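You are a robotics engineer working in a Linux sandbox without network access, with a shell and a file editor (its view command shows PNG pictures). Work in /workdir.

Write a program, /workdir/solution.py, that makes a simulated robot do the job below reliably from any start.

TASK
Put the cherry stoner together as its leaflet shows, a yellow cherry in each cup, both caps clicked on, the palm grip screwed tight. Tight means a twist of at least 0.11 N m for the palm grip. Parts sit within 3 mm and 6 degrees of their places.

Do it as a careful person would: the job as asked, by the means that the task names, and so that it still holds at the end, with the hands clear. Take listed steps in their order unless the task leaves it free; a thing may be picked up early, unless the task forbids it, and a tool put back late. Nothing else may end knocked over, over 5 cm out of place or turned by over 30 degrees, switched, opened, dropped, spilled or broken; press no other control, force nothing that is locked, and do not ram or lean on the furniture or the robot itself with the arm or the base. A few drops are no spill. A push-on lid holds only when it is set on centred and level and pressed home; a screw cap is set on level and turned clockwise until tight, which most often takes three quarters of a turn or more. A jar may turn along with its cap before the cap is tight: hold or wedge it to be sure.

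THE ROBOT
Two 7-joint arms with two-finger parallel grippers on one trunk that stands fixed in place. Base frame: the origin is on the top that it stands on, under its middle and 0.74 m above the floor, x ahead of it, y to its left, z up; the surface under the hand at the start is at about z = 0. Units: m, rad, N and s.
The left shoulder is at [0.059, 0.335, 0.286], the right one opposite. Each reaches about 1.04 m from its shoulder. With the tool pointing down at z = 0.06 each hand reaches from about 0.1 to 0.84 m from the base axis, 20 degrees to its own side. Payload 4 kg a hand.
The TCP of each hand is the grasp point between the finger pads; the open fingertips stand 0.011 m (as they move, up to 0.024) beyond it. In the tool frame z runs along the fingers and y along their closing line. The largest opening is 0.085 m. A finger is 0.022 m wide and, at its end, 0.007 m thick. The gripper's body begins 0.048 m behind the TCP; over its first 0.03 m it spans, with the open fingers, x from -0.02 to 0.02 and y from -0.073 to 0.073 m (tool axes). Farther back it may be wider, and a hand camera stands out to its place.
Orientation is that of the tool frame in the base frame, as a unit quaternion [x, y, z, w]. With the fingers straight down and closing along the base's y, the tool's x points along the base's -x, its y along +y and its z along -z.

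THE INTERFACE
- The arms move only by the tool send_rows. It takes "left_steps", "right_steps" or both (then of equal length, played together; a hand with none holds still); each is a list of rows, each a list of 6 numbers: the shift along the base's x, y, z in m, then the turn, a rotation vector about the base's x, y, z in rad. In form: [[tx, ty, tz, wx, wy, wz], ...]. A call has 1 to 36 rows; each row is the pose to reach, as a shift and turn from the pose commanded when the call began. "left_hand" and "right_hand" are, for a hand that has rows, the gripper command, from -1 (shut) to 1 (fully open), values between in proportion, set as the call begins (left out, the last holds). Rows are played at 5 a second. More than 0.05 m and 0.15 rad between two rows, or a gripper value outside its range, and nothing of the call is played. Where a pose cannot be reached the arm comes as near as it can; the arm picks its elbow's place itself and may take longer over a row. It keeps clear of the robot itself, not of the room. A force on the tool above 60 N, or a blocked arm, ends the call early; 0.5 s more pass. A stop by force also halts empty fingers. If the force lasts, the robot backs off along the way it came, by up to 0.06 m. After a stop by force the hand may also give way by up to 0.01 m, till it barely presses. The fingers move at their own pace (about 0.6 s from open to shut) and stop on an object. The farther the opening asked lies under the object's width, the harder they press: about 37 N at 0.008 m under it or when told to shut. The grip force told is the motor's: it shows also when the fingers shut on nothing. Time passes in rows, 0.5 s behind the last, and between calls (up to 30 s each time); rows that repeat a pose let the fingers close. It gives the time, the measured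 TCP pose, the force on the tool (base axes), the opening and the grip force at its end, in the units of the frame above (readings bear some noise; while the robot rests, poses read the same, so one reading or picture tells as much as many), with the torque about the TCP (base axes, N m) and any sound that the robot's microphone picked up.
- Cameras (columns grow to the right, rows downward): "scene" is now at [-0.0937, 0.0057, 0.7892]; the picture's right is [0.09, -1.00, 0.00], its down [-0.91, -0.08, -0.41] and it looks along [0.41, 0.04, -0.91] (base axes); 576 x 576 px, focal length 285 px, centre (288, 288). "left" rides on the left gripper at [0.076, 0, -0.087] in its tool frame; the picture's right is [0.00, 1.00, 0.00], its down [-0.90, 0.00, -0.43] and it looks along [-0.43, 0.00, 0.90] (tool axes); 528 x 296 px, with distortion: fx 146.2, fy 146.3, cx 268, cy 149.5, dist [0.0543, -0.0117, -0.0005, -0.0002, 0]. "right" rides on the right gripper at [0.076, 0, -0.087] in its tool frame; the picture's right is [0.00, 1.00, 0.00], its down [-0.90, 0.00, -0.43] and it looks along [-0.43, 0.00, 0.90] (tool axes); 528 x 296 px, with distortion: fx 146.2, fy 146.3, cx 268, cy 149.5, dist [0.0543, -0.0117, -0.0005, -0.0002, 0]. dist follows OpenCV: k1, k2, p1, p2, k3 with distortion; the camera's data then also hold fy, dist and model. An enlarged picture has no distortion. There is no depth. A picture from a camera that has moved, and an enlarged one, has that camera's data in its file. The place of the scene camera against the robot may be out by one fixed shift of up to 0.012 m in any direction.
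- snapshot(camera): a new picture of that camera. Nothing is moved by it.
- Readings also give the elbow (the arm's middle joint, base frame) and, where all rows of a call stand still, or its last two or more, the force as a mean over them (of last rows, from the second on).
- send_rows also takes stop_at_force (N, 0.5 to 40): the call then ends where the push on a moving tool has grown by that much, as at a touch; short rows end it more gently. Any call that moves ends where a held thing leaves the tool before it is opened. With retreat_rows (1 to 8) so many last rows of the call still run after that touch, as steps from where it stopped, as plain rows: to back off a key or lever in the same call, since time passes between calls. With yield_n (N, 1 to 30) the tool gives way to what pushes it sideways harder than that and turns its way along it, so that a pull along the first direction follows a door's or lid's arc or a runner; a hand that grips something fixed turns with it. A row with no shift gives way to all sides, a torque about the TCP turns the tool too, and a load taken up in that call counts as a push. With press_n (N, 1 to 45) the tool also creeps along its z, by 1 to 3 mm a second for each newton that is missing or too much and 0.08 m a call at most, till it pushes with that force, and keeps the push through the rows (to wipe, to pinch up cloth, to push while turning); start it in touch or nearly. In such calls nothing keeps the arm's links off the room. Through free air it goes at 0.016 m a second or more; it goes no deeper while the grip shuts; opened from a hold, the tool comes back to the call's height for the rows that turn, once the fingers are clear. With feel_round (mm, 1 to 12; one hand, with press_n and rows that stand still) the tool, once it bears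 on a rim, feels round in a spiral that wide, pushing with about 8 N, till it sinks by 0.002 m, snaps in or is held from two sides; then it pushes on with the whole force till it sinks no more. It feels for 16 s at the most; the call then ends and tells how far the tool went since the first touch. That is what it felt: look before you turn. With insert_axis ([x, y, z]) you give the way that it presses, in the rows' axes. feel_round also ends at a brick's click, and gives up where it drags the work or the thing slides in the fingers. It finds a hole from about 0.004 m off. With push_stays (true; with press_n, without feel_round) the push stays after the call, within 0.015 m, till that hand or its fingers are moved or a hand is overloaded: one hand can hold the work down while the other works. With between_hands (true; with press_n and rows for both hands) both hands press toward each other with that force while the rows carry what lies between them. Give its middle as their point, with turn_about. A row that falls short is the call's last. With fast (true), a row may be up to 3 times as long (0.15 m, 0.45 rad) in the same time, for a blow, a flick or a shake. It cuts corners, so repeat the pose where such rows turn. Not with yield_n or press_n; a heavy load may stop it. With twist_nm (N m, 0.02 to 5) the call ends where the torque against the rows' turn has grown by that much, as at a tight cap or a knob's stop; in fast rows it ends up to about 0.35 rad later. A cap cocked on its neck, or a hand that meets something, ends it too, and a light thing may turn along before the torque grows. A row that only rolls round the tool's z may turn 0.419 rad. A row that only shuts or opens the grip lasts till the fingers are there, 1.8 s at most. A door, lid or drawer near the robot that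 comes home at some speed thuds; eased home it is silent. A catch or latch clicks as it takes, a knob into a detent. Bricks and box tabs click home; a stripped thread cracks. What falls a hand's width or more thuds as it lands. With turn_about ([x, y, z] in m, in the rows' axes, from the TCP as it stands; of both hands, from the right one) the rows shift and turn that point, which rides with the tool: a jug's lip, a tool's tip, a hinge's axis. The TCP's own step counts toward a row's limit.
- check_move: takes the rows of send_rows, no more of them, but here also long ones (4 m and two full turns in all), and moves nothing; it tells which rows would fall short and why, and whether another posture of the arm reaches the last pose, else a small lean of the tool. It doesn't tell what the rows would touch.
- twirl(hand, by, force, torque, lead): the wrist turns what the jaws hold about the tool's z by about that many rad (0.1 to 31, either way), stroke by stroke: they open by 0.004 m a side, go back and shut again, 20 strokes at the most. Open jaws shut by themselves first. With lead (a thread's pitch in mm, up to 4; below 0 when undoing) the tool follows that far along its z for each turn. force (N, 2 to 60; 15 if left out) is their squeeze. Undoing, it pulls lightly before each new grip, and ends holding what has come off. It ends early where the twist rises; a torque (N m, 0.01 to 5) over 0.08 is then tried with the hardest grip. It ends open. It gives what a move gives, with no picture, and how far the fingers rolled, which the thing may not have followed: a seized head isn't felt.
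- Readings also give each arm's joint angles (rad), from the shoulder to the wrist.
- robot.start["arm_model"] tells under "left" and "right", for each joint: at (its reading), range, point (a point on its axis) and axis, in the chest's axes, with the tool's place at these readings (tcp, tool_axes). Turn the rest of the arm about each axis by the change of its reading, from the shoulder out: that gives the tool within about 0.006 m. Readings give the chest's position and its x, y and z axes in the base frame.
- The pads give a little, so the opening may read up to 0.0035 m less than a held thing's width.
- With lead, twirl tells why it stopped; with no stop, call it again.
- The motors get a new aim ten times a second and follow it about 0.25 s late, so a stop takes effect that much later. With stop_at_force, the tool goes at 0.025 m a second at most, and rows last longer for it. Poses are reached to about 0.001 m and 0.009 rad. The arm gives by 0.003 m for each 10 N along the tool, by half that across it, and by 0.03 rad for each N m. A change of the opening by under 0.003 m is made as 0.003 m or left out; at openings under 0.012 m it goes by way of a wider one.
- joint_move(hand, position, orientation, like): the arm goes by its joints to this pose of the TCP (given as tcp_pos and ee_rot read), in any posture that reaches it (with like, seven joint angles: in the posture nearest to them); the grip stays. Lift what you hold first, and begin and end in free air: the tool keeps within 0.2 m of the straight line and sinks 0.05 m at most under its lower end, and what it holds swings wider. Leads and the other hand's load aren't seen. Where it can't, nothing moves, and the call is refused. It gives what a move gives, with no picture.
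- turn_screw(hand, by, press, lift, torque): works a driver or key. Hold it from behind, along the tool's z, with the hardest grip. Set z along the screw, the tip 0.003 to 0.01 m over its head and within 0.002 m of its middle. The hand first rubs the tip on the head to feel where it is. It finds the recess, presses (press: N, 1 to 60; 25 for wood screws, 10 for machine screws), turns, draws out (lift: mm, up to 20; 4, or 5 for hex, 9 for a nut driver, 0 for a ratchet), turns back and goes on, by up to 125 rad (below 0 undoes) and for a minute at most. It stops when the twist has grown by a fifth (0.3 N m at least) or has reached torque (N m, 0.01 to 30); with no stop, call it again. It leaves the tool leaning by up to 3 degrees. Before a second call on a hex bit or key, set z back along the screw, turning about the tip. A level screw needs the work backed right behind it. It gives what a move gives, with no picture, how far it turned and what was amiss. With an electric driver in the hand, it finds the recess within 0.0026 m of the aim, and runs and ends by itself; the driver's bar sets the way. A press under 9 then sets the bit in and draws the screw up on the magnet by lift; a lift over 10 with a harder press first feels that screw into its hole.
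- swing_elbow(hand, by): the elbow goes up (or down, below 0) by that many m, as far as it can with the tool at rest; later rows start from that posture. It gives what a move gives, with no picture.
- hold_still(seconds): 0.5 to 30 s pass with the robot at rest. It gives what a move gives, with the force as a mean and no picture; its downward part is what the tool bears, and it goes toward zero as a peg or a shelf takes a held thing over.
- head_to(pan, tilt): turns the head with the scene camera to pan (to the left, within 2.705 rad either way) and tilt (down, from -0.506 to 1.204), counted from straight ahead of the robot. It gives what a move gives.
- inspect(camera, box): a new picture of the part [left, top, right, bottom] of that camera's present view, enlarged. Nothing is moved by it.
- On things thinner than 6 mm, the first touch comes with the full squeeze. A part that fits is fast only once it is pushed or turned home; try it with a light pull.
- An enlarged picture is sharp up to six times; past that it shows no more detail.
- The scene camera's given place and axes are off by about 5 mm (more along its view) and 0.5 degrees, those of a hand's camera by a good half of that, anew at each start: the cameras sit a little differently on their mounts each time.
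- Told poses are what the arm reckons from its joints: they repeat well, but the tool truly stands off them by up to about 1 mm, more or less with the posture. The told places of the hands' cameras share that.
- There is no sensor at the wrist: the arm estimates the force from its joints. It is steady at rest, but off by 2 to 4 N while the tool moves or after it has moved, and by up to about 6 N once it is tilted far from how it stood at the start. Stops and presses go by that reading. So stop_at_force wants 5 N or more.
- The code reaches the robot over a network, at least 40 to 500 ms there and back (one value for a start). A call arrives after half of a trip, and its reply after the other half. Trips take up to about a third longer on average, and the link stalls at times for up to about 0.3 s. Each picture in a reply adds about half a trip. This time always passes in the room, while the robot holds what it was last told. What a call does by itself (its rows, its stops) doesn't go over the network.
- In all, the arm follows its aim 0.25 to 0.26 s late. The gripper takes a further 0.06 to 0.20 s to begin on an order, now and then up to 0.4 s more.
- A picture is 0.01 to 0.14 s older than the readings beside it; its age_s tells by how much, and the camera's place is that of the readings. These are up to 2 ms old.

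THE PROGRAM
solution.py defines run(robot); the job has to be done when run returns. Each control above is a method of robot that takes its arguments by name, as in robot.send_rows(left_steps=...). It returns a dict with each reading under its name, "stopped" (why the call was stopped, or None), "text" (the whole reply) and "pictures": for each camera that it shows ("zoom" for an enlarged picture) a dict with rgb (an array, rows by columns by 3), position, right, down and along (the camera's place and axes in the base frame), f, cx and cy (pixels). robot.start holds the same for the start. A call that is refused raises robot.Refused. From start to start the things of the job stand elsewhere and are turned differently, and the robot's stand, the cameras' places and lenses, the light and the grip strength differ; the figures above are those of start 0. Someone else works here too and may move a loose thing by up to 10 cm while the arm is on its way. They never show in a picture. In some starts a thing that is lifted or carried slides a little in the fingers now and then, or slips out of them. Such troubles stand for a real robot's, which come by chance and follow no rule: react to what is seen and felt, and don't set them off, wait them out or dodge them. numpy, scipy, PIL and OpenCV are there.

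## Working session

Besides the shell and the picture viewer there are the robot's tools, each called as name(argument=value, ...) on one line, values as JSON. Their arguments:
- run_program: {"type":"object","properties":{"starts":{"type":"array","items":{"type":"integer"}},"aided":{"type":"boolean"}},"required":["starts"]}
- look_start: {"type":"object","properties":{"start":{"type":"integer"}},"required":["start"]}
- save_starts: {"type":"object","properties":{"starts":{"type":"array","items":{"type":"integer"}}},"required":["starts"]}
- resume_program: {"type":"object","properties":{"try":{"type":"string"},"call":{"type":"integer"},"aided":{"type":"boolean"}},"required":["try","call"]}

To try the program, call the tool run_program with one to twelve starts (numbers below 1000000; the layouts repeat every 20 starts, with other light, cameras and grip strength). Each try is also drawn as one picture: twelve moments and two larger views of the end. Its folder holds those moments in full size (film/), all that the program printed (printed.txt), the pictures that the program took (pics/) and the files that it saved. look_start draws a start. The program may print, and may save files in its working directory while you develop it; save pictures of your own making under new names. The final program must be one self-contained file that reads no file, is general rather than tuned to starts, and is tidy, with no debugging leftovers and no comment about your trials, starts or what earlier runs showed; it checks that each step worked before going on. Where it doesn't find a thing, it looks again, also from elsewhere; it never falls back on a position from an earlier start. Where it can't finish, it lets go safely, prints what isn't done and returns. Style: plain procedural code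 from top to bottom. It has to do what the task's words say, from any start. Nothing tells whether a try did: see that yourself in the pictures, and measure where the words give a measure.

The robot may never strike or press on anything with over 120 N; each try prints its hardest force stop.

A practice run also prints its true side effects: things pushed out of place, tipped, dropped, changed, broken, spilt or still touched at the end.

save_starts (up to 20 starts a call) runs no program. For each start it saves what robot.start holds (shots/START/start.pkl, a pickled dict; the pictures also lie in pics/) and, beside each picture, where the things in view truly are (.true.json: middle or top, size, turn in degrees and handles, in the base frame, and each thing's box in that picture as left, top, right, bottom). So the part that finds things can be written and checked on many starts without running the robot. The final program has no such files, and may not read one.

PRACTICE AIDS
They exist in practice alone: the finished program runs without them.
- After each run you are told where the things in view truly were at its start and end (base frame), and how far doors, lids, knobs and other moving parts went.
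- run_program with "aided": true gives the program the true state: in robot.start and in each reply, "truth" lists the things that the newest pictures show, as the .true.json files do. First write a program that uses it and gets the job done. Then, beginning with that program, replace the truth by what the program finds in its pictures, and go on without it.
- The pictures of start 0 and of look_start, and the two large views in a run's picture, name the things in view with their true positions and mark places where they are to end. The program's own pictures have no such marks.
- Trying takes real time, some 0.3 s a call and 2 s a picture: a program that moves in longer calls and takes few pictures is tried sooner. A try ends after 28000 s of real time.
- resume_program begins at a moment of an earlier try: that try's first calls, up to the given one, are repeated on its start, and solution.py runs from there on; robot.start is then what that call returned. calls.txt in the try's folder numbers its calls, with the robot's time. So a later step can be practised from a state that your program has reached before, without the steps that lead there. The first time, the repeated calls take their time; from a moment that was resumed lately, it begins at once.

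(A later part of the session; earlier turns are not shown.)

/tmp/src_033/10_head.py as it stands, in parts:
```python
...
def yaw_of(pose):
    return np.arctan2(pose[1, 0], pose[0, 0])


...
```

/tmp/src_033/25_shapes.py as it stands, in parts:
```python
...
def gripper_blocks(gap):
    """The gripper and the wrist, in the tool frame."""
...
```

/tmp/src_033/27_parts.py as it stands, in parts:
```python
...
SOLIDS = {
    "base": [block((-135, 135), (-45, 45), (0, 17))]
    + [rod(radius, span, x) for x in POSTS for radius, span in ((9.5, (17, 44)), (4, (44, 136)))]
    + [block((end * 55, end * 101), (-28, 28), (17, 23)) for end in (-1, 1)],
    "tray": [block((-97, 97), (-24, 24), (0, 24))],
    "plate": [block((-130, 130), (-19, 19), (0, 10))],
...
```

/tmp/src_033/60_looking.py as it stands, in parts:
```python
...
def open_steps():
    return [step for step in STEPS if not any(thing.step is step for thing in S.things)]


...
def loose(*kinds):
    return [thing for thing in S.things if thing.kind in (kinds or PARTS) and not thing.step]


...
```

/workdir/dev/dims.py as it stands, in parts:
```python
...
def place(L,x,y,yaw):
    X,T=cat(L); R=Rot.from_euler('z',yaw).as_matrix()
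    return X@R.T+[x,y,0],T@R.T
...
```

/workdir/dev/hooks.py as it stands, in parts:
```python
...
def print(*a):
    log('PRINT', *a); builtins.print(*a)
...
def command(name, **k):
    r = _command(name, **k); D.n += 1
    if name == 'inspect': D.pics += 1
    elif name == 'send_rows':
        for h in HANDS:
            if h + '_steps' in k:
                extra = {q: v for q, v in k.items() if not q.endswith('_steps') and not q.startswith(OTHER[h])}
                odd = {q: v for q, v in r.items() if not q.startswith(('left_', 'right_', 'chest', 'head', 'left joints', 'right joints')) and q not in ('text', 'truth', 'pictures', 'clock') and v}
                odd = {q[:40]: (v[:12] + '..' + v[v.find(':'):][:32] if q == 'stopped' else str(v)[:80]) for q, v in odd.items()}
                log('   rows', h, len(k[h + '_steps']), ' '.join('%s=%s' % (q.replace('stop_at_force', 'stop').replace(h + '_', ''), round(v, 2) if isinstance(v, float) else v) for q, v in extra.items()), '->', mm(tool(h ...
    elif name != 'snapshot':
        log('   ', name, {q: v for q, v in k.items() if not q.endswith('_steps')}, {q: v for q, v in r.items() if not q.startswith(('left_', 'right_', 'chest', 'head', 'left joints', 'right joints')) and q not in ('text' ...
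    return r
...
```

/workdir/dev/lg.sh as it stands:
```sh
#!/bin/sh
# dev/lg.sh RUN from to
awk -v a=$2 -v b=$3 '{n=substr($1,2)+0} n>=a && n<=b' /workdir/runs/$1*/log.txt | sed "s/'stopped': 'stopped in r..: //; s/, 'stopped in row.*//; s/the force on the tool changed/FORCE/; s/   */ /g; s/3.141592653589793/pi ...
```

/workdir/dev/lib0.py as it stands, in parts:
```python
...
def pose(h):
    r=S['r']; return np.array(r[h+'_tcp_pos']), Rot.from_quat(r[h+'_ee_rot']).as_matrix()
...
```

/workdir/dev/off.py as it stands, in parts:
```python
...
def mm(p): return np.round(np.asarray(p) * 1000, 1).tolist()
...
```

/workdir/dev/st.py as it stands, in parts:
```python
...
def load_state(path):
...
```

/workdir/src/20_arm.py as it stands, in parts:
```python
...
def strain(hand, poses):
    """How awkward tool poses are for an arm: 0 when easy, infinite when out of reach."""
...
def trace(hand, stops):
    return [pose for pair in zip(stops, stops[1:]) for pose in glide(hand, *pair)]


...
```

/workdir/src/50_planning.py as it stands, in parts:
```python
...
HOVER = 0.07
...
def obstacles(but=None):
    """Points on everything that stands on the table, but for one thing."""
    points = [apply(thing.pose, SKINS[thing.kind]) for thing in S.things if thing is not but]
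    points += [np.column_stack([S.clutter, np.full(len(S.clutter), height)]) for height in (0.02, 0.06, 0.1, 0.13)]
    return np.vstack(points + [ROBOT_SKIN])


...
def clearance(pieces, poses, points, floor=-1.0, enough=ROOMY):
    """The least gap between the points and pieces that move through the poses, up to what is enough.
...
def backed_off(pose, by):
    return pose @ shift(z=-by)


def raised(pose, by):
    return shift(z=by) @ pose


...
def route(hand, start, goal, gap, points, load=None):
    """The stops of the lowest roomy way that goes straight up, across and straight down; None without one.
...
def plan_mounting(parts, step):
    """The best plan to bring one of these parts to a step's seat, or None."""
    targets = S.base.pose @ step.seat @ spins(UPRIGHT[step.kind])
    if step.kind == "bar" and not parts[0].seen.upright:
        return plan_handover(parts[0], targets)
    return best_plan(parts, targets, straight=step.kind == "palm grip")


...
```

View /workdir/runs/034_start104/film.png

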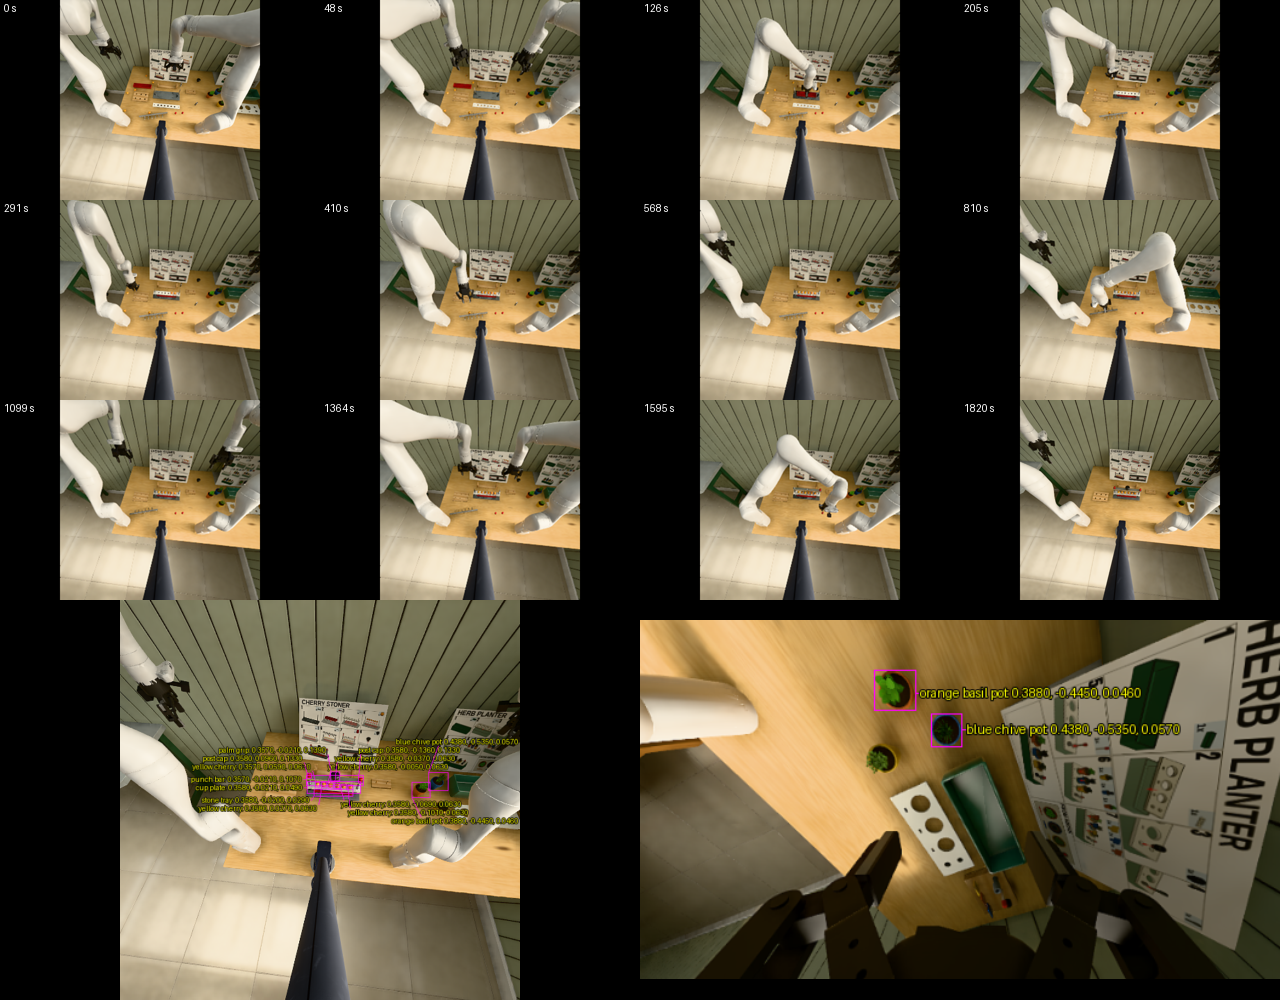

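```bash
cd /workdir && ls runs/034_start104/*.pkl | grep state | tail -15; cat dev/off.py | head -50; cat dev/st.py | head -40
```

```text
runs/034_start104/state0201.pkl
runs/034_start104/state0219.pkl
runs/034_start104/state0241.pkl
runs/034_start104/state0278.pkl
runs/034_start104/state0344.pkl
runs/034_start104/state0403.pkl
runs/034_start104/state0468.pkl
runs/034_start104/state0533.pkl
runs/034_start104/state0598.pkl
runs/034_start104/state0663.pkl
runs/034_start104/state0728.pkl
runs/034_start104/state0746.pkl
runs/034_start104/state0793.pkl
runs/034_start104/state0814.pkl
runs/034_start104/state0833.pkl
import glob,re,pickle,json,sys,time,os
os.chdir('/workdir')
exec(compile(''.join(open(f).read() for f in sorted(glob.glob('src/*.py'))),'all.py','exec'))
open('/tmp/all.py','w').write(''.join(open(f).read() for f in sorted(glob.glob('src/*.py'))))
np.set_printoptions(precision=4, suppress=True, linewidth=200)
TRUTH={int(k):v for k,v in json.load(open('dev/truth.json')).items()}
SURVEYS={int(re.search(r'start(\d+)',f).group(1)):f for f in glob.glob('runs/01[01]_start*/survey.pkl')}
def load(s): return pickle.load(open(SURVEYS[s],'rb'))
def mm(p): return np.round(np.asarray(p) * 1000, 1).tolist()
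from PIL import Image, ImageDraw
def sheet(items,out='/tmp/a.png',cols=3,scale=1.0):
    ims=[]
    for n,a in items:
        a=np.asarray(a)
        if a.dtype!=np.uint8: a=np.clip(a*255,0,255).astype(np.uint8)
        i=Image.fromarray(a).convert('RGB'); i=i.resize((int(i.width*scale),int(i.height*scale)),Image.LANCZOS)
        ImageDraw.Draw(i).text((3,3),str(n),fill=(255,0,255)); ims.append(i)
    w=max(i.width for i in ims); h=max(i.height for i in ims)
    M=Image.new('RGB',(w*cols,h*((len(ims)+cols-1)//cols)))
    for k,i in enumerate(ims): M.paste(i,((k%cols)*w,(k//cols)*h))
    M.save(out)
def elbow_for(hand,pose,sw=0.2):
    m=np.array([1,SIDE[hand],1]); span=(pose[:3,3]-WRIST_TO_TCP*pose[:3,2])*m-SHOULDER; L=np.linalg.norm(span); a=span/L
    o=unit(np.cross(UP,a)); h=np.cos(sw)*np.cross(a,o)+np.sin(sw)*o; c=(UPPER_ARM**2+L*L-FOREARM**2)/(2*UPPER_ARM*L)
    return (SHOULDER+UPPER_ARM*(c*a+np.sqrt(1-c*c)*h))*m
def survey(s,cal=True):
    d=load(s); S.mount={c:np.eye(4) for c in ('scene','left','right')}; S.wood={c:np.array([4.9,.27,.55]) for c in S.mount}
    if cal: S.mount=pickle.load(open(f'/workdir/dev/mounts/mount{s}.pkl','rb'))
    for v in d['views']:
        for p in v:
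            pieces=list(TRUNK)
            for h,(T,g) in p.grippers.items():
                e=elbow_for(h,T); pieces+=[limb(SHOULDER*[1,SIDE[h],1],e,0.075),limb(e,apply(T,[0,0,-WRIST_TO_TCP]),0.06)]+[apply(T,b) for b in gripper_blocks(g)]
            develop(p,pieces)
    return d['views']
def six(M): return np.r_[M[:3,3],Rotation.from_matrix(M[:3,:3]).as_rotvec()]*1000
def wire(p,pieces,col=(0,255,0),scale=1,img=None):
    im=cv2.resize(p.rgb,None,fx=scale,fy=scale,interpolation=cv2.INTER_CUBIC) if img is None else img
    for q in pieces:
        if apply(inverse(camera_pose(p)),q)[:,2].min()<0.005: continue
        uv=(project(p,q)+0.5)*scale-0.5
        cv2.polylines(im,[cv2.convexHull((uv*16).round().astype(np.int32))],True,col,1,cv2.LINE_AA,4)
    return im
def cropat(p,im,pts,scale,m=10):
    uv=project(p,pts)*scale; lo=np.maximum(uv.min(0).astype(int)-m,0); hi=np.minimum(uv.max(0).astype(int)+m,im.shape[1::-1])
    return im[lo[1]:hi[1],lo[0]:hi[0]] if (hi-lo).min()>30 and np.prod(hi-lo)>0.6*np.prod(np.ptp(uv,axis=0)) else None
def tpose(t): return flat_pose(*t['centre'][:2],t['centre'][2]-t['size'][2]/2,np.radians(t['yaw']))
# load a saved state offline: exec after off.py
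def load_state(path):
    st, steps, sights = pickle.load(open(path,'rb'))
    ident = lambda L, x: [k for k, y in enumerate(L) if y is x][0]
    for t in st['things']:
        t.moves=0
        if t.step: t.step = STEPS[ident(steps, t.step)]
        if hasattr(t, 'seen'): t.seen = [x for x in SIGHTS if x.kind == t.kind and np.abs(x.rest - t.seen.rest).max() < 0.01][0]
    S.blocked=NO_POINTS; vars(S).update(st); S.reading_offset=dict.fromkeys(HANDS,np.zeros((2,3)))
    S.reading={}
    for h in HANDS:
        S.reading.update({h+'_tcp_pos':home(h)[:3,3],h+'_ee_rot':Rotation.from_matrix(home(h)[:3,:3]).as_quat(),h+'_joint angles':postures(h,home(h)),h+'_finger_gap':0.085})
```

```bash
cd /workdir && cat > /tmp/t.py <<'E'
exec(open('/workdir/dev/off.py').read()); exec(open('/workdir/dev/st.py').read())
load_state('runs/034_start104/state0403.pkl')
bar=loose('bar')[0]; step=open_steps()[0]
t=time.time(); p=plan_mounting([bar],step); print(time.time()-t)
o=p.offer; print(o.hand,o.way.style,mm(o.place[:3,3]), mm(bar.pose[:3,3]), np.degrees(yaw_of(bar.pose)))
pick=bar.pose@o.grasp; start=raised(backed_off(pick,HOVER-0.025),0.025)
pts=obstacles(but=bar)
for h in (0.1,0.2,0.3):
    s=raised(start,h-start[2,3])
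    print(h,clearance(SOLIDS['bar'],[s@o.way.hold],pts),clearance(gripper_blocks(0.012),[s],pts),strain(o.hand,s))
print(clearance(SOLIDS['bar'],[o.place@o.way.hold],pts),strain(o.hand,o.place))
print(route(o.hand,start,o.place,0.012,pts,('bar',o.way.hold)))
for q in trace(o.hand,[raised(start,0.23),o.place]): print(mm(q[:3,3]),round(np.degrees(yaw_of(q))),round(clearance(SOLIDS['bar'],[q@o.way.hold],pts),4))
E
python3 /tmp/t.py
```

```text
0.06822919845581055
right (32, 0, 0) [348.0, 28.0, 332.0] [191.5, 188.5, 12.0] -73.70584830650152
0.1 -0.002551627955386073 0.02 0.0
0.2 -0.0015217397642611763 0.02 0.0
0.3 -0.001070006171401381 0.02 0.0
0.02 0.0
None
[178.1, 139.7, 329.2] 99 0.02
[190.2, 131.7, 329.4] 92 0.02
[202.4, 123.7, 329.6] 85 0.02
[214.5, 115.7, 329.8] 78 0.02
[226.6, 107.8, 330.0] 70 0.02
[238.8, 99.8, 330.2] 63 0.02
[250.9, 91.8, 330.4] 55 0.02
[263.0, 83.8, 330.6] 47 0.02
[275.2, 75.8, 330.8] 39 0.02
[287.3, 67.9, 331.0] 32 0.02
[299.5, 59.9, 331.2] 24 0.02
[311.6, 51.9, 331.4] 17 0.02
[323.7, 43.9, 331.6] 11 0.02
[335.9, 36.0, 331.8] 5 0.02
[348.0, 28.0, 332.0] 0 0.02
```

```bash
cd /workdir && grep -n "PRINT\|60 N\|above" runs/034_start114/log.txt | cut -c1-260; sh dev/lg.sh 034_start114 410 420 230;  sh dev/lg.sh 034_start114 462 500 250 | grep -v "in_place\|hand=1.0"
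```

```text
285:[314 548] PRINT Setback: the cap has slipped.
356:[415 753] PRINT Setback: the cap has slipped.
401:[489 878] PRINT Setback: there is no room for the cap.
430:[549 967]    rows right 15 hand=1.0 -> [669.5, -237.5, 311.0] gap 85.2 F [0.8, -1.9, 2.3]  {'stopped': 'stopped in r..: the force on the tool passed i', 'stops so far': '1, the hardest at 60 N', 'stopped in row 8 (right hand)': 'the force on the tool passe
434:[550 974]    rows right 29 hand=-0.15 -> [571.3, -312.2, 293.6] gap 35.7 F [-0.8, 2.6, 0.4]  {'stops so far': '1, the hardest at 60 N'}
435:[551 984]    rows right 5 stop=8.0 -> [573.0, -311.9, 76.2] gap 35.7 F [-0.3, 1.7, 0.1] sw 0.99 {'stops so far': '1, the hardest at 60 N'}
437:[553 988]    rows right 3 stop=8.0 -> [617.1, -294.1, 26.1] gap 35.7 F [-0.3, 2.4, -0.3] sw 1.04 {'stops so far': '1, the hardest at 60 N'}
439:[555 990]    rows right 1 hand=-1.0 -> [617.1, -294.1, 26.4] gap 16.8 F [-0.1, 2.7, 0.0] sw 1.04 {'stops so far': '1, the hardest at 60 N'}
441:[557 994]    rows right 2 stop=15 -> [587.4, -306.5, 83.5] gap 16.8 F [0.0, 1.9, -0.1] sw 0.98 {'stops so far': '1, the hardest at 60 N'}
442:[558 1002]    rows right 36  -> [508.5, -353.7, 115.3] gap 16.8 F [0.6, 0.9, -0.5] sw 1.36 {'stops so far': '1, the hardest at 60 N'}
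443:[559 1003]    rows right 1 stop=8.0 -> [508.2, -353.2, 97.5] gap 16.8 F [0.7, 2.1, -0.6] sw 1.37 {'stops so far': '1, the hardest at 60 N'}
444:[560 1006]    rows right 2 stop=8.0 -> [508.3, -353.1, 36.1] gap 16.8 F [0.2, 1.6, -1.1] sw 1.36 {'stops so far': '1, the hardest at 60 N'}
446:[561 1008]    rows right 6 stop=6.0 -> [508.3, -353.4, 31.2] gap 16.8 F [-0.8, 0.4, 0.3] sw 1.38 {'stopped': 'stopped in r..: the force on the tool changed ', 'stops so far': '1, the hardest at 60 N', 'stopped in row 6 (right hand)': 'the force on the tool
447:[562 1010]    rows right 1 hand=-0.36 -> [508.5, -353.5, 31.2] gap 26.7 F [-0.6, 0.5, -0.5] sw 1.36 {'stops so far': '1, the hardest at 60 N'}
448:[563 1013]    rows right 2 stop=8.0 -> [521.9, -400.8, 80.6] gap 26.7 F [0.7, 1.5, -2.1] sw 1.36 {'stops so far': '1, the hardest at 60 N'}
452:[566 1020]    rows right 26 hand=-0.15 -> [505.0, -336.3, 115.0] gap 36.0 F [0.5, 0.8, -0.5]  {'stops so far': '1, the hardest at 60 N'}
453:[567 1022]    rows right 1 stop=8.0 -> [504.3, -336.8, 99.2] gap 36.0 F [0.3, 0.3, -0.4]  {'stops so far': '1, the hardest at 60 N'}
455:[569 1026]    rows right 3 stop=8.0 -> [503.8, -336.4, 29.7] gap 36.0 F [0.5, 0.7, -1.2]  {'stops so far': '1, the hardest at 60 N'}
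457:[571 1027]    rows right 1 hand=-1.0 -> [503.8, -336.4, 29.8] gap 18.0 F [0.5, 0.7, -1.3]  {'stops so far': '1, the hardest at 60 N'}
459:[573 1031]    rows right 2 stop=15 -> [503.9, -336.3, 99.6] gap 18.0 F [0.2, 0.5, -1.2]  {'stops so far': '1, the hardest at 60 N'}
460:[574 1035]    rows right 15  -> [355.8, 96.1, 202.7] gap 18.0 F [1.2, -0.7, -1.0]  {'stops so far': '1, the hardest at 60 N'}
463:[579 1039]    rows right 2 stop=8.0 -> [357.4, 94.8, 174.4] gap 18.0 F [0.8, 0.4, -1.1]  {'stops so far': '1, the hardest at 60 N'}
466:[582 1042]    rows right 13 stop=6.0 -> [357.8, 95.4, 165.6] gap 18.0 F [0.6, -0.2, -0.3]  {'stopped': 'stopped in r..: the force on the tool changed ', 'stops so far': '1, the hardest at 60 N', 'stopped in row 10 (right hand)': 'the force on the tool chan
468:[585 1045]    rows right 1 stop=12 -> [356.6, 94.8, 178.6] gap 18.0 F [1.5, 0.0, -0.5]  {'stops so far': '1, the hardest at 60 N'}
469:[586 1046]    rows right 2 stop=8.0 -> [357.0, 93.1, 174.8] gap 18.0 F [1.0, 0.0, 0.1]  {'stops so far': '1, the hardest at 60 N'}
472:[589 1050]    rows right 13 stop=6.0 -> [357.9, 94.1, 165.6] gap 18.0 F [0.2, -0.6, -0.3]  {'stopped': 'stopped in r..: the force on the tool changed ', 'stops so far': '1, the hardest at 60 N', 'stopped in row 11 (right hand)': 'the force on the tool chan
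474:[592 1052]    rows right 1 stop=12 -> [356.3, 92.9, 178.8] gap 18.0 F [0.2, 0.5, -1.5]  {'stops so far': '1, the hardest at 60 N'}
475:[593 1053]    rows right 2 stop=8.0 -> [356.9, 97.1, 174.5] gap 17.7 F [0.0, 1.3, -2.0]  {'stops so far': '1, the hardest at 60 N'}
478:[596 1057]    rows right 13 stop=6.0 -> [357.1, 97.0, 165.7] gap 17.7 F [-0.2, 0.8, -0.4]  {'stopped': 'stopped in r..: the force on the tool changed ', 'stops so far': '1, the hardest at 60 N', 'stopped in row 10 (right hand)': 'the force on the tool chan
480:[599 1059]    rows right 1 stop=12 -> [357.2, 97.2, 178.8] gap 17.7 F [1.6, 1.3, -2.2]  {'stops so far': '1, the hardest at 60 N'}
481:[600 1060]    rows right 2 stop=8.0 -> [357.6, 95.3, 174.5] gap 17.7 F [0.8, 0.7, -1.2]  {'stops so far': '1, the hardest at 60 N'}
484:[603 1064]    rows right 13 stop=6.0 -> [358.1, 95.7, 165.8] gap 17.7 F [0.0, 1.0, 0.5]  {'stopped': 'stopped in r..: the force on the tool changed ', 'stops so far': '1, the hardest at 60 N', 'stopped in row 10 (right hand)': 'the force on the tool change
486:[606 1066]    rows right 1 stop=12 -> [356.3, 95.0, 177.4] gap 17.7 F [0.2, 1.1, -1.3]  {'stops so far': '1, the hardest at 60 N'}
487:[607 1067]    rows right 2 stop=8.0 -> [355.5, 94.7, 175.0] gap 17.7 F [0.3, 0.6, -1.0]  {'stops so far': '1, the hardest at 60 N'}
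490:[610 1071]    rows right 13 stop=6.0 -> [355.7, 95.4, 165.5] gap 17.7 F [-0.3, 0.2, -0.3]  {'stopped': 'stopped in r..: the force on the tool changed ', 'stops so far': '1, the hardest at 60 N', 'stopped in row 11 (right hand)': 'the force on the tool chan
492:[613 1073]    rows right 1 stop=12 -> [355.8, 95.5, 178.9] gap 17.7 F [0.4, 0.2, -1.8]  {'stops so far': '1, the hardest at 60 N'}
493:[614 1074]    rows right 2 stop=8.0 -> [358.7, 94.6, 174.2] gap 17.7 F [0.2, 0.3, -0.3]  {'stops so far': '1, the hardest at 60 N'}
496:[617 1078]    rows right 13 stop=6.0 -> [358.4, 95.3, 165.7] gap 17.7 F [0.1, 0.2, 0.7]  {'stopped': 'stopped in r..: the force on the tool changed ', 'stops so far': '1, the hardest at 60 N', 'stopped in row 10 (right hand)': 'the force on the tool change
498:[620 1080]    rows right 1 stop=12 -> [359.5, 95.6, 178.7] gap 17.7 F [0.3, 0.5, -1.8]  {'stops so far': '1, the hardest at 60 N'}
499:[621 1081]    rows right 2 stop=8.0 -> [357.8, 95.0, 174.3] gap 17.7 F [-0.2, 0.7, -1.2]  {'stops so far': '1, the hardest at 60 N'}
502:[624 1085]    rows right 13 stop=6.0 -> [357.9, 95.6, 165.7] gap 17.7 F [-0.5, 1.5, 0.4]  {'stopped': 'stopped in r..: the force on the tool changed ', 'stops so far': '1, the hardest at 60 N', 'stopped in row 10 (right hand)': 'the force on the tool chang
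504:[627 1087]    rows right 1 stop=12 -> [356.7, 95.2, 179.0] gap 17.7 F [0.8, 1.0, -1.1]  {'stops so far': '1, the hardest at 60 N'}
505:[628 1088]    rows right 2 stop=8.0 -> [357.2, 94.8, 174.1] gap 17.7 F [-0.1, 1.2, -0.7]  {'stops so far': '1, the hardest at 60 N'}
508:[631 1092]    rows right 13 stop=6.0 -> [357.5, 95.5, 165.8] gap 17.7 F [-0.5, 1.0, 0.7]  {'stopped': 'stopped in r..: the force on the tool changed ', 'stops so far': '1, the hardest at 60 N', 'stopped in row 10 (right hand)': 'the force on the tool chang
510:[634 1094]    rows right 1 stop=12 -> [356.6, 94.7, 178.2] gap 17.7 F [0.1, 0.6, -1.6]  {'stops so far': '1, the hardest at 60 N'}
511:[635 1095]    rows right 2 stop=8.0 -> [355.5, 93.2, 174.4] gap 17.7 F [0.0, 1.3, -1.3]  {'stops so far': '1, the hardest at 60 N'}
514:[638 1099]    rows right 13 stop=6.0 -> [355.1, 92.8, 165.7] gap 17.7 F [0.0, 1.2, 0.9]  {'stopped': 'stopped in r..: the force on the tool changed ', 'stops so far': '1, the hardest at 60 N', 'stopped in row 10 (right hand)': 'the force on the tool change
516:[641 1101]    rows right 1 stop=12 -> [355.5, 93.5, 178.7] gap 17.7 F [0.9, 1.5, -0.6]  {'stops so far': '1, the hardest at 60 N'}
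517:[642 1102]    rows right 2 stop=8.0 -> [359.2, 97.1, 174.5] gap 17.7 F [-0.1, 0.8, 0.6]  {'stops so far': '1, the hardest at 60 N'}
520:[645 1106]    rows right 13 stop=6.0 -> [359.3, 97.8, 165.6] gap 17.7 F [0.8, 0.0, 1.1]  {'stopped': 'stopped in r..: the force on the tool changed ', 'stops so far': '1, the hardest at 60 N', 'stopped in row 11 (right hand)': 'the force on the tool change
522:[648 1108]    rows right 1 stop=12 -> [359.2, 96.9, 178.8] gap 17.7 F [0.8, 0.5, -1.4]  {'stops so far': '1, the hardest at 60 N'}
523:[649 1109]    rows right 2 stop=8.0 -> [355.4, 97.3, 174.7] gap 17.7 F [0.6, 0.3, -0.7]  {'stops so far': '1, the hardest at 60 N'}
526:[652 1113]    rows right 13 stop=6.0 -> [355.4, 97.7, 165.8] gap 17.7 F [0.4, 1.1, 0.6]  {'stopped': 'stopped in r..: the force on the tool changed ', 'stops so far': '1, the hardest at 60 N', 'stopped in row 10 (right hand)': 'the force on the tool change
528:[655 1115]    rows right 1 stop=12 -> [355.4, 96.2, 178.6] gap 17.7 F [0.5, 1.1, -0.9]  {'stops so far': '1, the hardest at 60 N'}
529:[656 1116]    rows right 2 stop=8.0 -> [359.4, 93.3, 174.4] gap 17.7 F [0.5, 0.7, 0.2]  {'stops so far': '1, the hardest at 60 N'}
532:[659 1120]    rows right 13 stop=6.0 -> [359.8, 93.5, 165.7] gap 17.7 F [-0.5, 0.1, 1.2]  {'stopped': 'stopped in r..: the force on the tool changed ', 'stops so far': '1, the hardest at 60 N', 'stopped in row 10 (right hand)': 'the force on the tool chang
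534:[662 1122]    rows right 1 stop=12 -> [359.0, 92.9, 178.2] gap 17.7 F [1.1, 0.7, -0.4]  {'stops so far': '1, the hardest at 60 N'}
535:[662 1122] PRINT Setback: the cap does not go into its seat.
536:[663 1125]    rows right 10  -> [248.2, -17.0, 190.3] gap 17.7 F [0.9, 2.1, -0.5]  {'stops so far': '1, the hardest at 60 N'}
537:[664 1129]    rows right 2 stop=8.0 -> [248.1, -16.2, 99.4] gap 17.7 F [1.0, 0.7, -0.8]  {'stops so far': '1, the hardest at 60 N'}
538:[665 1133]    rows right 2 stop=8.0 -> [248.2, -16.1, 38.5] gap 17.7 F [0.4, 1.2, -0.6]  {'stops so far': '1, the hardest at 60 N'}
540:[666 1134]    rows right 6 stop=6.0 -> [248.2, -16.1, 30.1] gap 17.7 F [0.6, 1.1, 0.3]  {'stops so far': '1, the hardest at 60 N'}
541:[667 1136]    rows right 1 hand=-0.36 -> [248.1, -16.2, 30.0] gap 26.7 F [0.2, 1.0, -1.2]  {'stops so far': '1, the hardest at 60 N'}
542:[668 1139]    rows right 2 stop=8.0 -> [247.8, -16.8, 99.7] gap 26.7 F [1.0, 0.8, -1.7]  {'stops so far': '1, the hardest at 60 N'}
543:[669 1142]    rows right 2 stop=8.0 -> [247.8, -16.5, 150.2] gap 26.7 F [0.7, -0.1, -0.1]  {'stops so far': '1, the hardest at 60 N'}
544:[670 1148]    rows right 22 hand=1.0 -> [444.7, -600.2, 329.4] gap 85.2 F [0.9, 0.7, -0.8]  {'stops so far': '1, the hardest at 60 N'}
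545:[671 1149]    rows left 2 hand=1.0 -> [444.8, 600.2, 329.3] gap 84.9 F [-1.5, -0.8, -0.1]  {'stops so far': '1, the hardest at 60 N'}
546:[671 1149]    rows right 2 hand=1.0 -> [444.8, -599.8, 329.6] gap 85.2 F [0.8, 0.8, -0.8]  {'stops so far': '1, the hardest at 60 N'}
547:[672 1150]    rows left 2 hand=1.0 -> [444.8, 600.2, 329.4] gap 84.9 F [-1.5, -0.9, -0.1]  {'stops so far': '1, the hardest at 60 N'}
548:[672 1150]    rows right 2 hand=1.0 -> [444.8, -599.8, 329.5] gap 85.2 F [0.8, 0.7, -0.7]  {'stops so far': '1, the hardest at 60 N'}
549:[681 1158]    rows left 16 hand=1.0 -> [459.5, 336.2, 309.3] gap 84.9 F [-1.2, 1.6, -0.6]  {'stops so far': '1, the hardest at 60 N'}
550:[681 1158]    rows right 16 hand=1.0 -> [459.9, -383.3, 309.6] gap 85.2 F [0.6, 0.3, -2.0] sw 1.04 {'stops so far': '1, the hardest at 60 N'}
551:[690 1165]    rows left 13 hand=1.0 -> [420.2, 226.4, 239.2] gap 84.9 F [-1.0, 1.5, 0.6]  {'stops so far': '1, the hardest at 60 N'}
552:[690 1165]    rows right 13 hand=1.0 -> [419.9, -273.4, 240.2] gap 85.2 F [1.1, -0.4, -0.8]  {'stops so far': '1, the hardest at 60 N'}
553:[699 1172]    rows left 13 hand=1.0 -> [409.4, 146.5, 239.4] gap 84.9 F [-0.3, 0.9, -2.0]  {'stops so far': '1, the hardest at 60 N'}
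554:[699 1172]    rows right 13 hand=1.0 -> [410.0, -193.9, 240.0] gap 85.2 F [1.6, 0.5, 0.1]  {'stops so far': '1, the hardest at 60 N'}
555:[708 1178]    rows left 9 hand=1.0 -> [419.9, 176.2, 309.2] gap 84.9 F [-1.7, 0.2, -1.0]  {'stops so far': '1, the hardest at 60 N'}
556:[708 1178]    rows right 9 hand=1.0 -> [419.7, -224.4, 310.0] gap 85.2 F [1.1, 1.4, -0.2]  {'stops so far': '1, the hardest at 60 N'}
557:[717 1182]    rows left 2 hand=1.0 -> [419.8, 176.1, 319.6] gap 84.9 F [-1.8, -0.8, -2.5]  {'stops so far': '1, the hardest at 60 N'}
558:[717 1182]    rows right 2 hand=1.0 -> [419.6, -224.2, 320.5] gap 85.2 F [0.8, 0.7, -0.7]  {'stops so far': '1, the hardest at 60 N'}
559:[718 1186]    rows left 17 hand=1.0 -> [443.9, 600.6, 329.4] gap 84.9 F [-1.2, -1.7, -1.3]  {'stops so far': '1, the hardest at 60 N'}
560:[718 1186]    rows right 17 hand=1.0 -> [444.7, -600.3, 329.8] gap 85.2 F [1.0, 0.4, 0.2]  {'stops so far': '1, the hardest at 60 N'}
564:[719 1203]    rows right 25 hand=1.0 -> [199.4, -66.2, 200.1] gap 85.2 F [1.3, 1.2, -0.2]  {'stops so far': '1, the hardest at 60 N'}
565:[721 1207]    rows right 15 hand=1.0 -> [194.3, 29.6, 200.0] gap 85.2 F [0.1, 0.7, -1.5]  {'stops so far': '1, the hardest at 60 N'}
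566:[723 1212]    rows right 15 hand=1.0 -> [290.0, 41.0, 200.1] gap 85.2 F [0.3, 1.1, 0.0]  {'stops so far': '1, the hardest at 60 N'}
567:[725 1216]    rows right 15 hand=1.0 -> [307.9, -53.3, 200.9] gap 85.2 F [1.4, 0.7, -1.2]  {'stops so far': '1, the hardest at 60 N'}
571:[727 1252]    rows right 26 hand=-0.15 -> [202.7, 30.3, 174.7] gap 35.7 F [1.3, 3.0, -1.5]  {'stops so far': '1, the hardest at 60 N'}
572:[728 1257]    rows right 3 stop=8.0 -> [203.0, 29.9, 76.2] gap 35.7 F [0.3, 1.8, -0.9]  {'stops so far': '1, the hardest at 60 N'}
574:[730 1261]    rows right 3 stop=8.0 -> [239.0, -5.7, 27.0] gap 35.7 F [0.6, 2.3, -1.3]  {'stops so far': '1, the hardest at 60 N'}
576:[732 1263]    rows right 1 hand=-1.0 -> [239.0, -5.7, 27.0] gap 17.7 F [0.7, 2.3, -1.0]  {'stops so far': '1, the hardest at 60 N'}
578:[734 1267]    rows right 2 stop=15 -> [215.9, 17.1, 83.7] gap 17.7 F [0.2, 2.6, -1.2]  {'stops so far': '1, the hardest at 60 N'}
579:[735 1272]    rows right 19  -> [500.6, 209.5, 189.9] gap 17.7 F [1.0, 1.4, 0.1]  {'stops so far': '1, the hardest at 60 N'}
580:[736 1277]    rows right 2 stop=8.0 -> [499.6, 209.9, 96.9] gap 17.7 F [0.4, 1.5, -0.8]  {'stops so far': '1, the hardest at 60 N'}
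581:[737 1280]    rows right 2 stop=8.0 -> [500.3, 210.1, 36.0] gap 17.7 F [0.3, 1.0, -0.3]  {'stops so far': '1, the hardest at 60 N'}
583:[738 1282]    rows right 6 stop=6.0 -> [499.7, 209.9, 27.7] gap 17.7 F [0.8, 2.8, -0.8]  {'stops so far': '1, the hardest at 60 N'}
584:[739 1283]    rows right 1 hand=-0.36 -> [499.8, 209.9, 27.7] gap 26.7 F [0.8, 2.8, -0.7]  {'stops so far': '1, the hardest at 60 N'}
585:[740 1287]    rows right 2 stop=8.0 -> [489.0, 168.2, 83.5] gap 26.7 F [0.5, 1.6, -0.5]  {'stops so far': '1, the hardest at 60 N'}
589:[743 1294]    rows right 23 hand=1.0 -> [444.2, -600.9, 330.4] gap 85.2 F [0.5, 0.5, -1.8] sw 0.70 {'stops so far': '1, the hardest at 60 N'}
590:[744 1298]    rows left 13 hand=-0.15 -> [518.1, 283.1, 99.3] gap 36.0 F [-1.1, -0.7, 0.0]  {'stops so far': '1, the hardest at 60 N'}
591:[745 1300]    rows left 1 stop=8.0 -> [518.2, 283.1, 75.2] gap 36.0 F [-2.2, -0.4, 2.2]  {'stops so far': '1, the hardest at 60 N'}
593:[747 1304]    rows left 3 stop=8.0 -> [505.5, 234.3, 25.9] gap 36.0 F [-1.3, -1.1, 2.1]  {'stops so far': '1, the hardest at 60 N'}
595:[749 1306]    rows left 1 hand=-1.0 -> [505.5, 234.0, 25.7] gap 17.1 F [-1.7, -1.0, 2.1]  {'stops so far': '1, the hardest at 60 N'}
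597:[751 1310]    rows left 2 stop=15 -> [513.7, 265.2, 83.0] gap 17.7 F [-2.0, -1.7, -0.4]  {'stops so far': '1, the hardest at 60 N'}
598:[752 1316]    rows left 25  -> [484.4, 236.0, 114.1] gap 17.1 F [-1.1, -0.1, -0.1] sw -0.37 {'stops so far': '1, the hardest at 60 N'}
599:[753 1318]    rows left 1 stop=8.0 -> [484.2, 236.5, 96.3] gap 17.1 F [-2.1, 0.1, 1.6] sw -0.37 {'stops so far': '1, the hardest at 60 N'}
600:[754 1321]    rows left 2 stop=8.0 -> [483.7, 236.2, 35.5] gap 17.1 F [-1.1, -0.5, 1.5] sw -0.39 {'stops so far': '1, the hardest at 60 N'}
602:[755 1323]    rows left 6 stop=6.0 -> [484.4, 236.1, 26.8] gap 17.1 F [-1.4, -0.1, 3.3] sw -0.39 {'stops so far': '1, the hardest at 60 N'}
603:[756 1324]    rows left 1 hand=-0.36 -> [484.5, 236.2, 26.3] gap 27.6 F [-1.3, 0.0, 2.7] sw -0.39 {'stops so far': '1, the hardest at 60 N'}
604:[757 1328]    rows left 2 stop=8.0 -> [519.1, 271.3, 76.2] gap 27.6 F [-1.4, -1.1, 0.1] sw -0.39 {'stops so far': '1, the hardest at 60 N'}
608:[760 1331]    rows left 10 hand=-0.15 -> [471.8, 224.2, 99.7] gap 36.3 F [0.0, 0.0, -0.1] sw -0.42 {'stops so far': '1, the hardest at 60 N'}
610:[762 1335]    rows left 3 stop=8.0 -> [472.6, 225.4, 28.9] gap 36.3 F [-0.6, -0.6, 1.5] sw -0.43 {'stops so far': '1, the hardest at 60 N'}
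612:[764 1337]    rows left 1 hand=-1.0 -> [472.7, 225.1, 29.2] gap 17.1 F [-0.7, -0.6, 1.6] sw -0.42 {'stops so far': '1, the hardest at 60 N'}
614:[766 1341]    rows left 2 stop=15 -> [473.0, 225.0, 99.4] gap 17.1 F [0.4, -1.2, -1.7] sw -0.43 {'stops so far': '1, the hardest at 60 N'}
615:[767 1344]    rows left 10  -> [355.6, 95.8, 201.4] gap 17.1 F [-1.0, -0.5, -1.5] sw -0.22 {'stops so far': '1, the hardest at 60 N'}
618:[772 1348]    rows left 2 stop=8.0 -> [358.9, 96.8, 173.2] gap 17.1 F [-1.8, -0.5, 0.9] sw -0.25 {'stops so far': '1, the hardest at 60 N'}
621:[775 1352]    rows left 13 stop=6.0 -> [358.2, 96.8, 154.2] gap 17.1 F [-0.1, 0.3, 1.9] sw -0.25 {'stops so far': '1, the hardest at 60 N'}
622:[776 1353]    rows left 1 stop=20 -> [358.9, 96.5, 148.7] gap 17.1 F [-2.5, 3.0, 18.9] sw -0.25 {'heard': 'snap', 'stops so far': '1, the hardest at 60 N'}
623:[777 1355]    rows left 1 hand=-0.36 -> [358.9, 96.5, 148.6] gap 27.3 F [-0.8, -0.1, 1.6] sw -0.25 {'stops so far': '1, the hardest at 60 N'}
624:[778 1359]    rows left 2 stop=8.0 -> [358.0, 96.8, 211.9] gap 27.3 F [-0.6, -1.1, -2.3] sw -0.21 {'stops so far': '1, the hardest at 60 N'}
627:[779 1366]    rows left 27 hand=0.36 -> [232.1, -268.5, 106.8] gap 58.5 F [0.0, 1.0, 0.3]  {'stops so far': '1, the hardest at 60 N'}
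629:[781 1370]    rows left 3 stop=8.0 -> [235.3, -268.5, 38.3] gap 58.5 F [-1.0, -1.1, 0.3]  {'stops so far': '1, the hardest at 60 N'}
631:[783 1372]    rows left 1 hand=-1.0 -> [235.2, -268.4, 38.0] gap 39.9 F [-1.0, -1.2, 0.3]  {'stops so far': '1, the hardest at 60 N'}
633:[785 1376]    rows left 2 stop=15 -> [234.9, -268.4, 108.4] gap 39.9 F [-1.2, -0.5, -2.7]  {'stops so far': '1, the hardest at 60 N'}
634:[786 1383]    rows left 27  -> [355.4, -20.7, 210.4] gap 39.9 F [-1.9, -0.2, -1.2] sw -0.30 {'stops so far': '1, the hardest at 60 N'}
637:[791 1386]    rows left 2 stop=8.0 -> [358.9, -19.1, 180.5] gap 39.9 F [-0.7, 0.2, 0.4] sw -0.30 {'stops so far': '1, the hardest at 60 N'}
640:[794 1391]    rows left 12 stop=6.0 -> [359.1, -19.2, 164.3] gap 39.9 F [-1.1, 0.3, 3.1] sw -0.30 {'stops so far': '1, the hardest at 60 N'}
641:[795 1392]    rows left 1 stop=6 -> [359.1, -19.2, 164.3] gap 39.9 F [-1.0, 0.2, 2.9] sw -0.30 {'stops so far': '1, the hardest at 60 N'}
642:[796 1456]     twirl {'hand': 'left', 'by': 16, 'torque': 0.3, 'lead': 1.0} {'stops so far': '1, the hardest at 60 N', 'fingers rolled': 16.005, 'strokes': 6}
643:[797 1510]     twirl {'hand': 'left', 'by': 16, 'torque': 0.3, 'lead': 1.0} {'stopped': 'the twist at the wrist rose to the torque asked for', 'stops so far': '1, the hardest at 60 N', 'fingers rolled': 8.901, 'strokes': 5}
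644:[798 1522]     twirl {'hand': 'left', 'by': 16, 'torque': 0.3, 'lead': 1.0} {'stopped': 'the twist at the wrist rose to the torque asked for', 'stops so far': '1, the hardest at 60 N', 'fingers rolled': 0.035, 'strokes': 2}
645:[799 1523]    rows left 1 hand=0.38 -> [358.9, -18.8, 160.8] gap 58.8 F [-1.4, -0.1, 0.1]  {'stops so far': '1, the hardest at 60 N'}
646:[800 1527]    rows left 2 stop=8.0 -> [357.5, -18.8, 231.1] gap 58.8 F [0.1, 0.0, -1.5]  {'stops so far': '1, the hardest at 60 N'}
647:[801 1532]    rows left 22 hand=1.0 -> [444.6, 600.5, 329.8] gap 85.2 F [-0.9, -0.8, -0.5]  {'stops so far': '1, the hardest at 60 N'}
648:[802 1534]    rows left 2 hand=1.0 -> [444.6, 600.3, 329.8] gap 85.2 F [-0.9, -0.8, -0.5]  {'stops so far': '1, the hardest at 60 N'}
649:[802 1534]    rows right 2 hand=1.0 -> [444.5, -600.2, 330.2] gap 85.2 F [0.8, 0.3, -1.4] sw 0.70 {'stops so far': '1, the hardest at 60 N'}
650:[803 1535]    rows left 2 hand=1.0 -> [444.6, 600.3, 329.8] gap 85.2 F [-0.9, -0.7, -0.4]  {'stops so far': '1, the hardest at 60 N'}
651:[803 1535]    rows right 2 hand=1.0 -> [444.5, -600.2, 330.2] gap 85.2 F [0.7, 0.3, -1.4] sw 0.70 {'stops so far': '1, the hardest at 60 N'}
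[410 738] rows right 1 hand=-1.0 -> [523.1, -93.7, 26.4] gap 24.3 F [-0.5, 1.2, 0.3] 
[411 738] grip cap match 0.33 moved [3.8, 0.1, 0.2] turned [0.0, 0, 0] (1 pics to #225)
[412 742] rows right 2 stop=15 -> [523.6, -94.2, 96.7] gap 24.3 F [-0.3, 1.0, -0.4] 
[413 750] rows right 36 -> [505.6, -301.6, 145.2] gap 24.3 F [1.4, 0.2, -0.6] 
[414 751] rows right 4 -> [503.8, -320.4, 145.0] gap 24.3 F [1.1, 0.7, -0.2] sw -0.15 
[415 753] rows right 2 stop=8.0 -> [503.4, -320.6, 128.6] gap 0.0 F [0.9, 1.4, -0.5] sw -0.14 {the held thing left the tool; ', 'heard': 'thud'
[415 753] PRINT Setback: the cap has slipped.
[416 754] rows right 1 hand=-0.22 -> [503.5, -320.6, 128.3] gap 32.7 F [0.7, 1.5, -0.4] sw -0.14 
[417 758] rows right 2 stop=8.0 -> [502.9, -320.8, 199.3] gap 32.7 F [0.5, 0.3, -1.9] sw -0.14 
[418 764] rows right 24 hand=1.0 -> [445.2, -600.5, 329.4] gap 85.2 F [0.3, 0.5, 0.2] 
[419 765] rows left 2 hand=1.0 -> [445.2, 600.2, 329.1] gap 84.9 F [-1.1, -1.6, 0.1] 
[419 765] rows right 2 hand=1.0 -> [445.2, -600.2, 329.4] gap 85.2 F [0.3, 0.4, 0.2] 
[420 766] rows left 2 hand=1.0 -> [445.2, 600.2, 329.1] gap 84.9 F [-1.2, -1.7, 0.2] 
[420 766] rows right 2 hand=1.0 -> [445.2, -599.3, 330.6] gap 85.2 F [0.4, 0.8, 0.4] 
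[466 802] confirm base match 0.88 moved [0.1, -0.1, -3.9] turned [0.0, 0, 0.0] (40 pics to #265)
[466 802] stock missing [] mounted 12 11.4s clutter 123 [('base', [355, -20, 0], 1.72), ('leaflet', [556, -19, 0], 1.24), ('cherry holder', [317, 240, 0], 1.27), ('spring holder', [426, -270, 0], 1.35), ('bar holder', [472, -22, 0], 0.96), ('palm gri
[466 802] EXAMINE cap [603.0, -328.5, 9.0, -116.7, 20.0, 116.7]
[473 837] rows right 2 stop=8.0 -> [634.4, -268.1, 198.6] gap 85.2 F [0.9, 1.1, -0.1] 
[476 845] rows right 2 stop=8.0 -> [652.5, -362.0, 198.8] gap 85.2 F [0.9, 0.9, -0.4] 
[477 845] examined [602.7, -327.5, 9.0, -117.1, 19.5, 117.1] 
[477 845] WORK cap [116.0, 0.0, 123.0]
[477 845] plan cap right cost 2.17 (4.5, -35, pi) gap 36.0 from [602.7, -327.5, 9.0] to [568.0, -339.4, 24.7]
[478 854] rows right 29 hand=-0.15 -> [540.9, -306.1, 175.1] gap 36.3 F [0.9, 2.5, 0.8] 
[479 858] rows right 2 stop=8.0 -> [541.5, -306.9, 85.1] gap 36.3 F [-0.7, 1.4, 0.2] 
[480 858] confirm cap match 0.81 moved [-0.6, 0, -0.3] turned [0.0, 0.0, -0.3] (1 pics to #270)
[481 862] rows right 3 stop=8.0 -> [579.1, -319.2, 27.9] gap 36.3 F [-0.8, 2.5, 0.6] 
[482 862] confirm cap match 0.67 moved [-0.3, 0.5, -0.5] turned [0, 0, -0.1] (1 pics to #271)
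[483 864] rows right 1 hand=-1.0 -> [579.0, -319.3, 27.7] gap 17.1 F [-0.5, 2.7, 0.7] 
[484 864] grip cap match 0.63 moved [-0.1, 0.3, -0.1] turned [0.0, 0.0, 0.0] (1 pics to #272)
[485 868] rows right 2 stop=15 -> [554.6, -310.4, 89.9] gap 17.1 F [0.2, 1.8, 0.0] 
[486 873] rows right 19 -> [567.5, -338.9, 115.2] gap 17.1 F [-0.1, 0.5, -0.3] sw 1.15 
[487 875] rows right 1 stop=8.0 -> [568.0, -338.8, 94.8] gap 17.1 F [0.5, 1.5, -0.5] sw 1.15 
[488 876] rows right 2 stop=8.0 -> [567.7, -339.0, 77.6] gap 0.0 F [1.3, 1.7, -0.1] sw 1.16 {the held thing left the tool; '
[489 878] rows right 1 stop=8.0 -> [567.6, -339.2, 95.2] gap 0.0 F [0.8, 1.8, -1.2] sw 1.15 
[489 878] PRINT Setback: there is no room for the cap.
[490 879] rows right 1 hand=-0.36 -> [567.6, -339.2, 94.9] gap 26.7 F [0.8, 1.7, -1.2] sw 1.15 
[491 882] rows right 2 stop=8.0 -> [567.9, -396.8, 134.9] gap 26.7 F [0.5, 2.1, -1.5] sw 1.15 
```

```bash
cd /workdir && sed -i "s/odd = {q\[:40\]/odd.pop('stops so far', 0); odd = {q[:40]/" dev/hooks.py && sed -n 422,434p runs/034_start114/log.txt | cut -c1-200; sed -n 430p runs/034_start114/log.txt | cut -c200-700; grep -n "^549\|^ *549" runs/034_start114/calls.txt | cut -c1-600; ls runs/034_start114/film
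```

```text
[540 925] stock missing [] mounted 12 12.2s clutter 130 [('base', [356, -20, 0], 1.72), ('leaflet', [556, -19, 0], 1.26), ('cherry holder', [317, 240, 0], 1.26), ('spring holder', [426, -270, 0], 1.38
[540 925]  EXAMINE cap [625.9, -291.4, 9.0, -16.8, 88.9, 16.8]
[541 943]    rows right 29 hand=1.0 -> [586.4, -337.4, 198.5] gap 85.2 F [1.4, 0.0, -1.3]  
[543 952]    rows right 36 hand=1.0 -> [582.7, -253.5, 294.7] gap 85.2 F [1.2, 0.2, 0.1]  
[544 953]    rows right 5 hand=1.0 -> [581.7, -242.7, 294.7] gap 85.2 F [-0.2, -0.7, -1.1] sw 0.76 
[545 958]    rows right 3 stop=8.0 -> [582.0, -242.8, 198.4] gap 85.2 F [0.1, 0.4, -0.3] sw 0.74 
[547 963]    rows right 17 hand=1.0 -> [676.6, -229.6, 308.1] gap 85.2 F [-3.8, 1.2, -3.1]  
[548 964]    rows right 3 stop=8.0 -> [676.5, -231.1, 301.1] gap 85.2 F [-1.9, 1.0, -0.1]  {'stopped': 'stopped in r..: the force on the tool changed ', 'stopped in row 1 (right hand)': 'the force on 
[549 967]    rows right 15 hand=1.0 -> [669.5, -237.5, 311.0] gap 85.2 F [0.8, -1.9, 2.3]  {'stopped': 'stopped in r..: the force on the tool passed i', 'stops so far': '1, the hardest at 60 N', 'stop
[549 967]    examined [644.1, -283.7, 9.0, 115.2, 22.5, -115.2] 
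[549 967] WORK cap [116.0, 0.0, 123.0]
[549 967]  plan cap right cost 2.51 (4.5, -45, 3.141592653589793) gap 36.0 from [644.1, -283.7, 9.0] to [508.6, -353.5, 27.1]
[550 974]    rows right 29 hand=-0.15 -> [571.3, -312.2, 293.6] gap 35.7 F [-0.8, 2.6, 0.4]  {'stops so far': '1, the hardest at 60 N'}
pped in row 8 (right hand)': 'the force on the tool passed its limit at 60 N (the readings are from after the '}
549:549 966.6 s send_rows
00_0s.png
01_42s.png
02_120s.png
03_176s.png
04_252s.png
05_348s.png
06_543s.png
07_774s.png
08_958s.png
09_1120s.png
10_1391s.png
11_1535s.png
```

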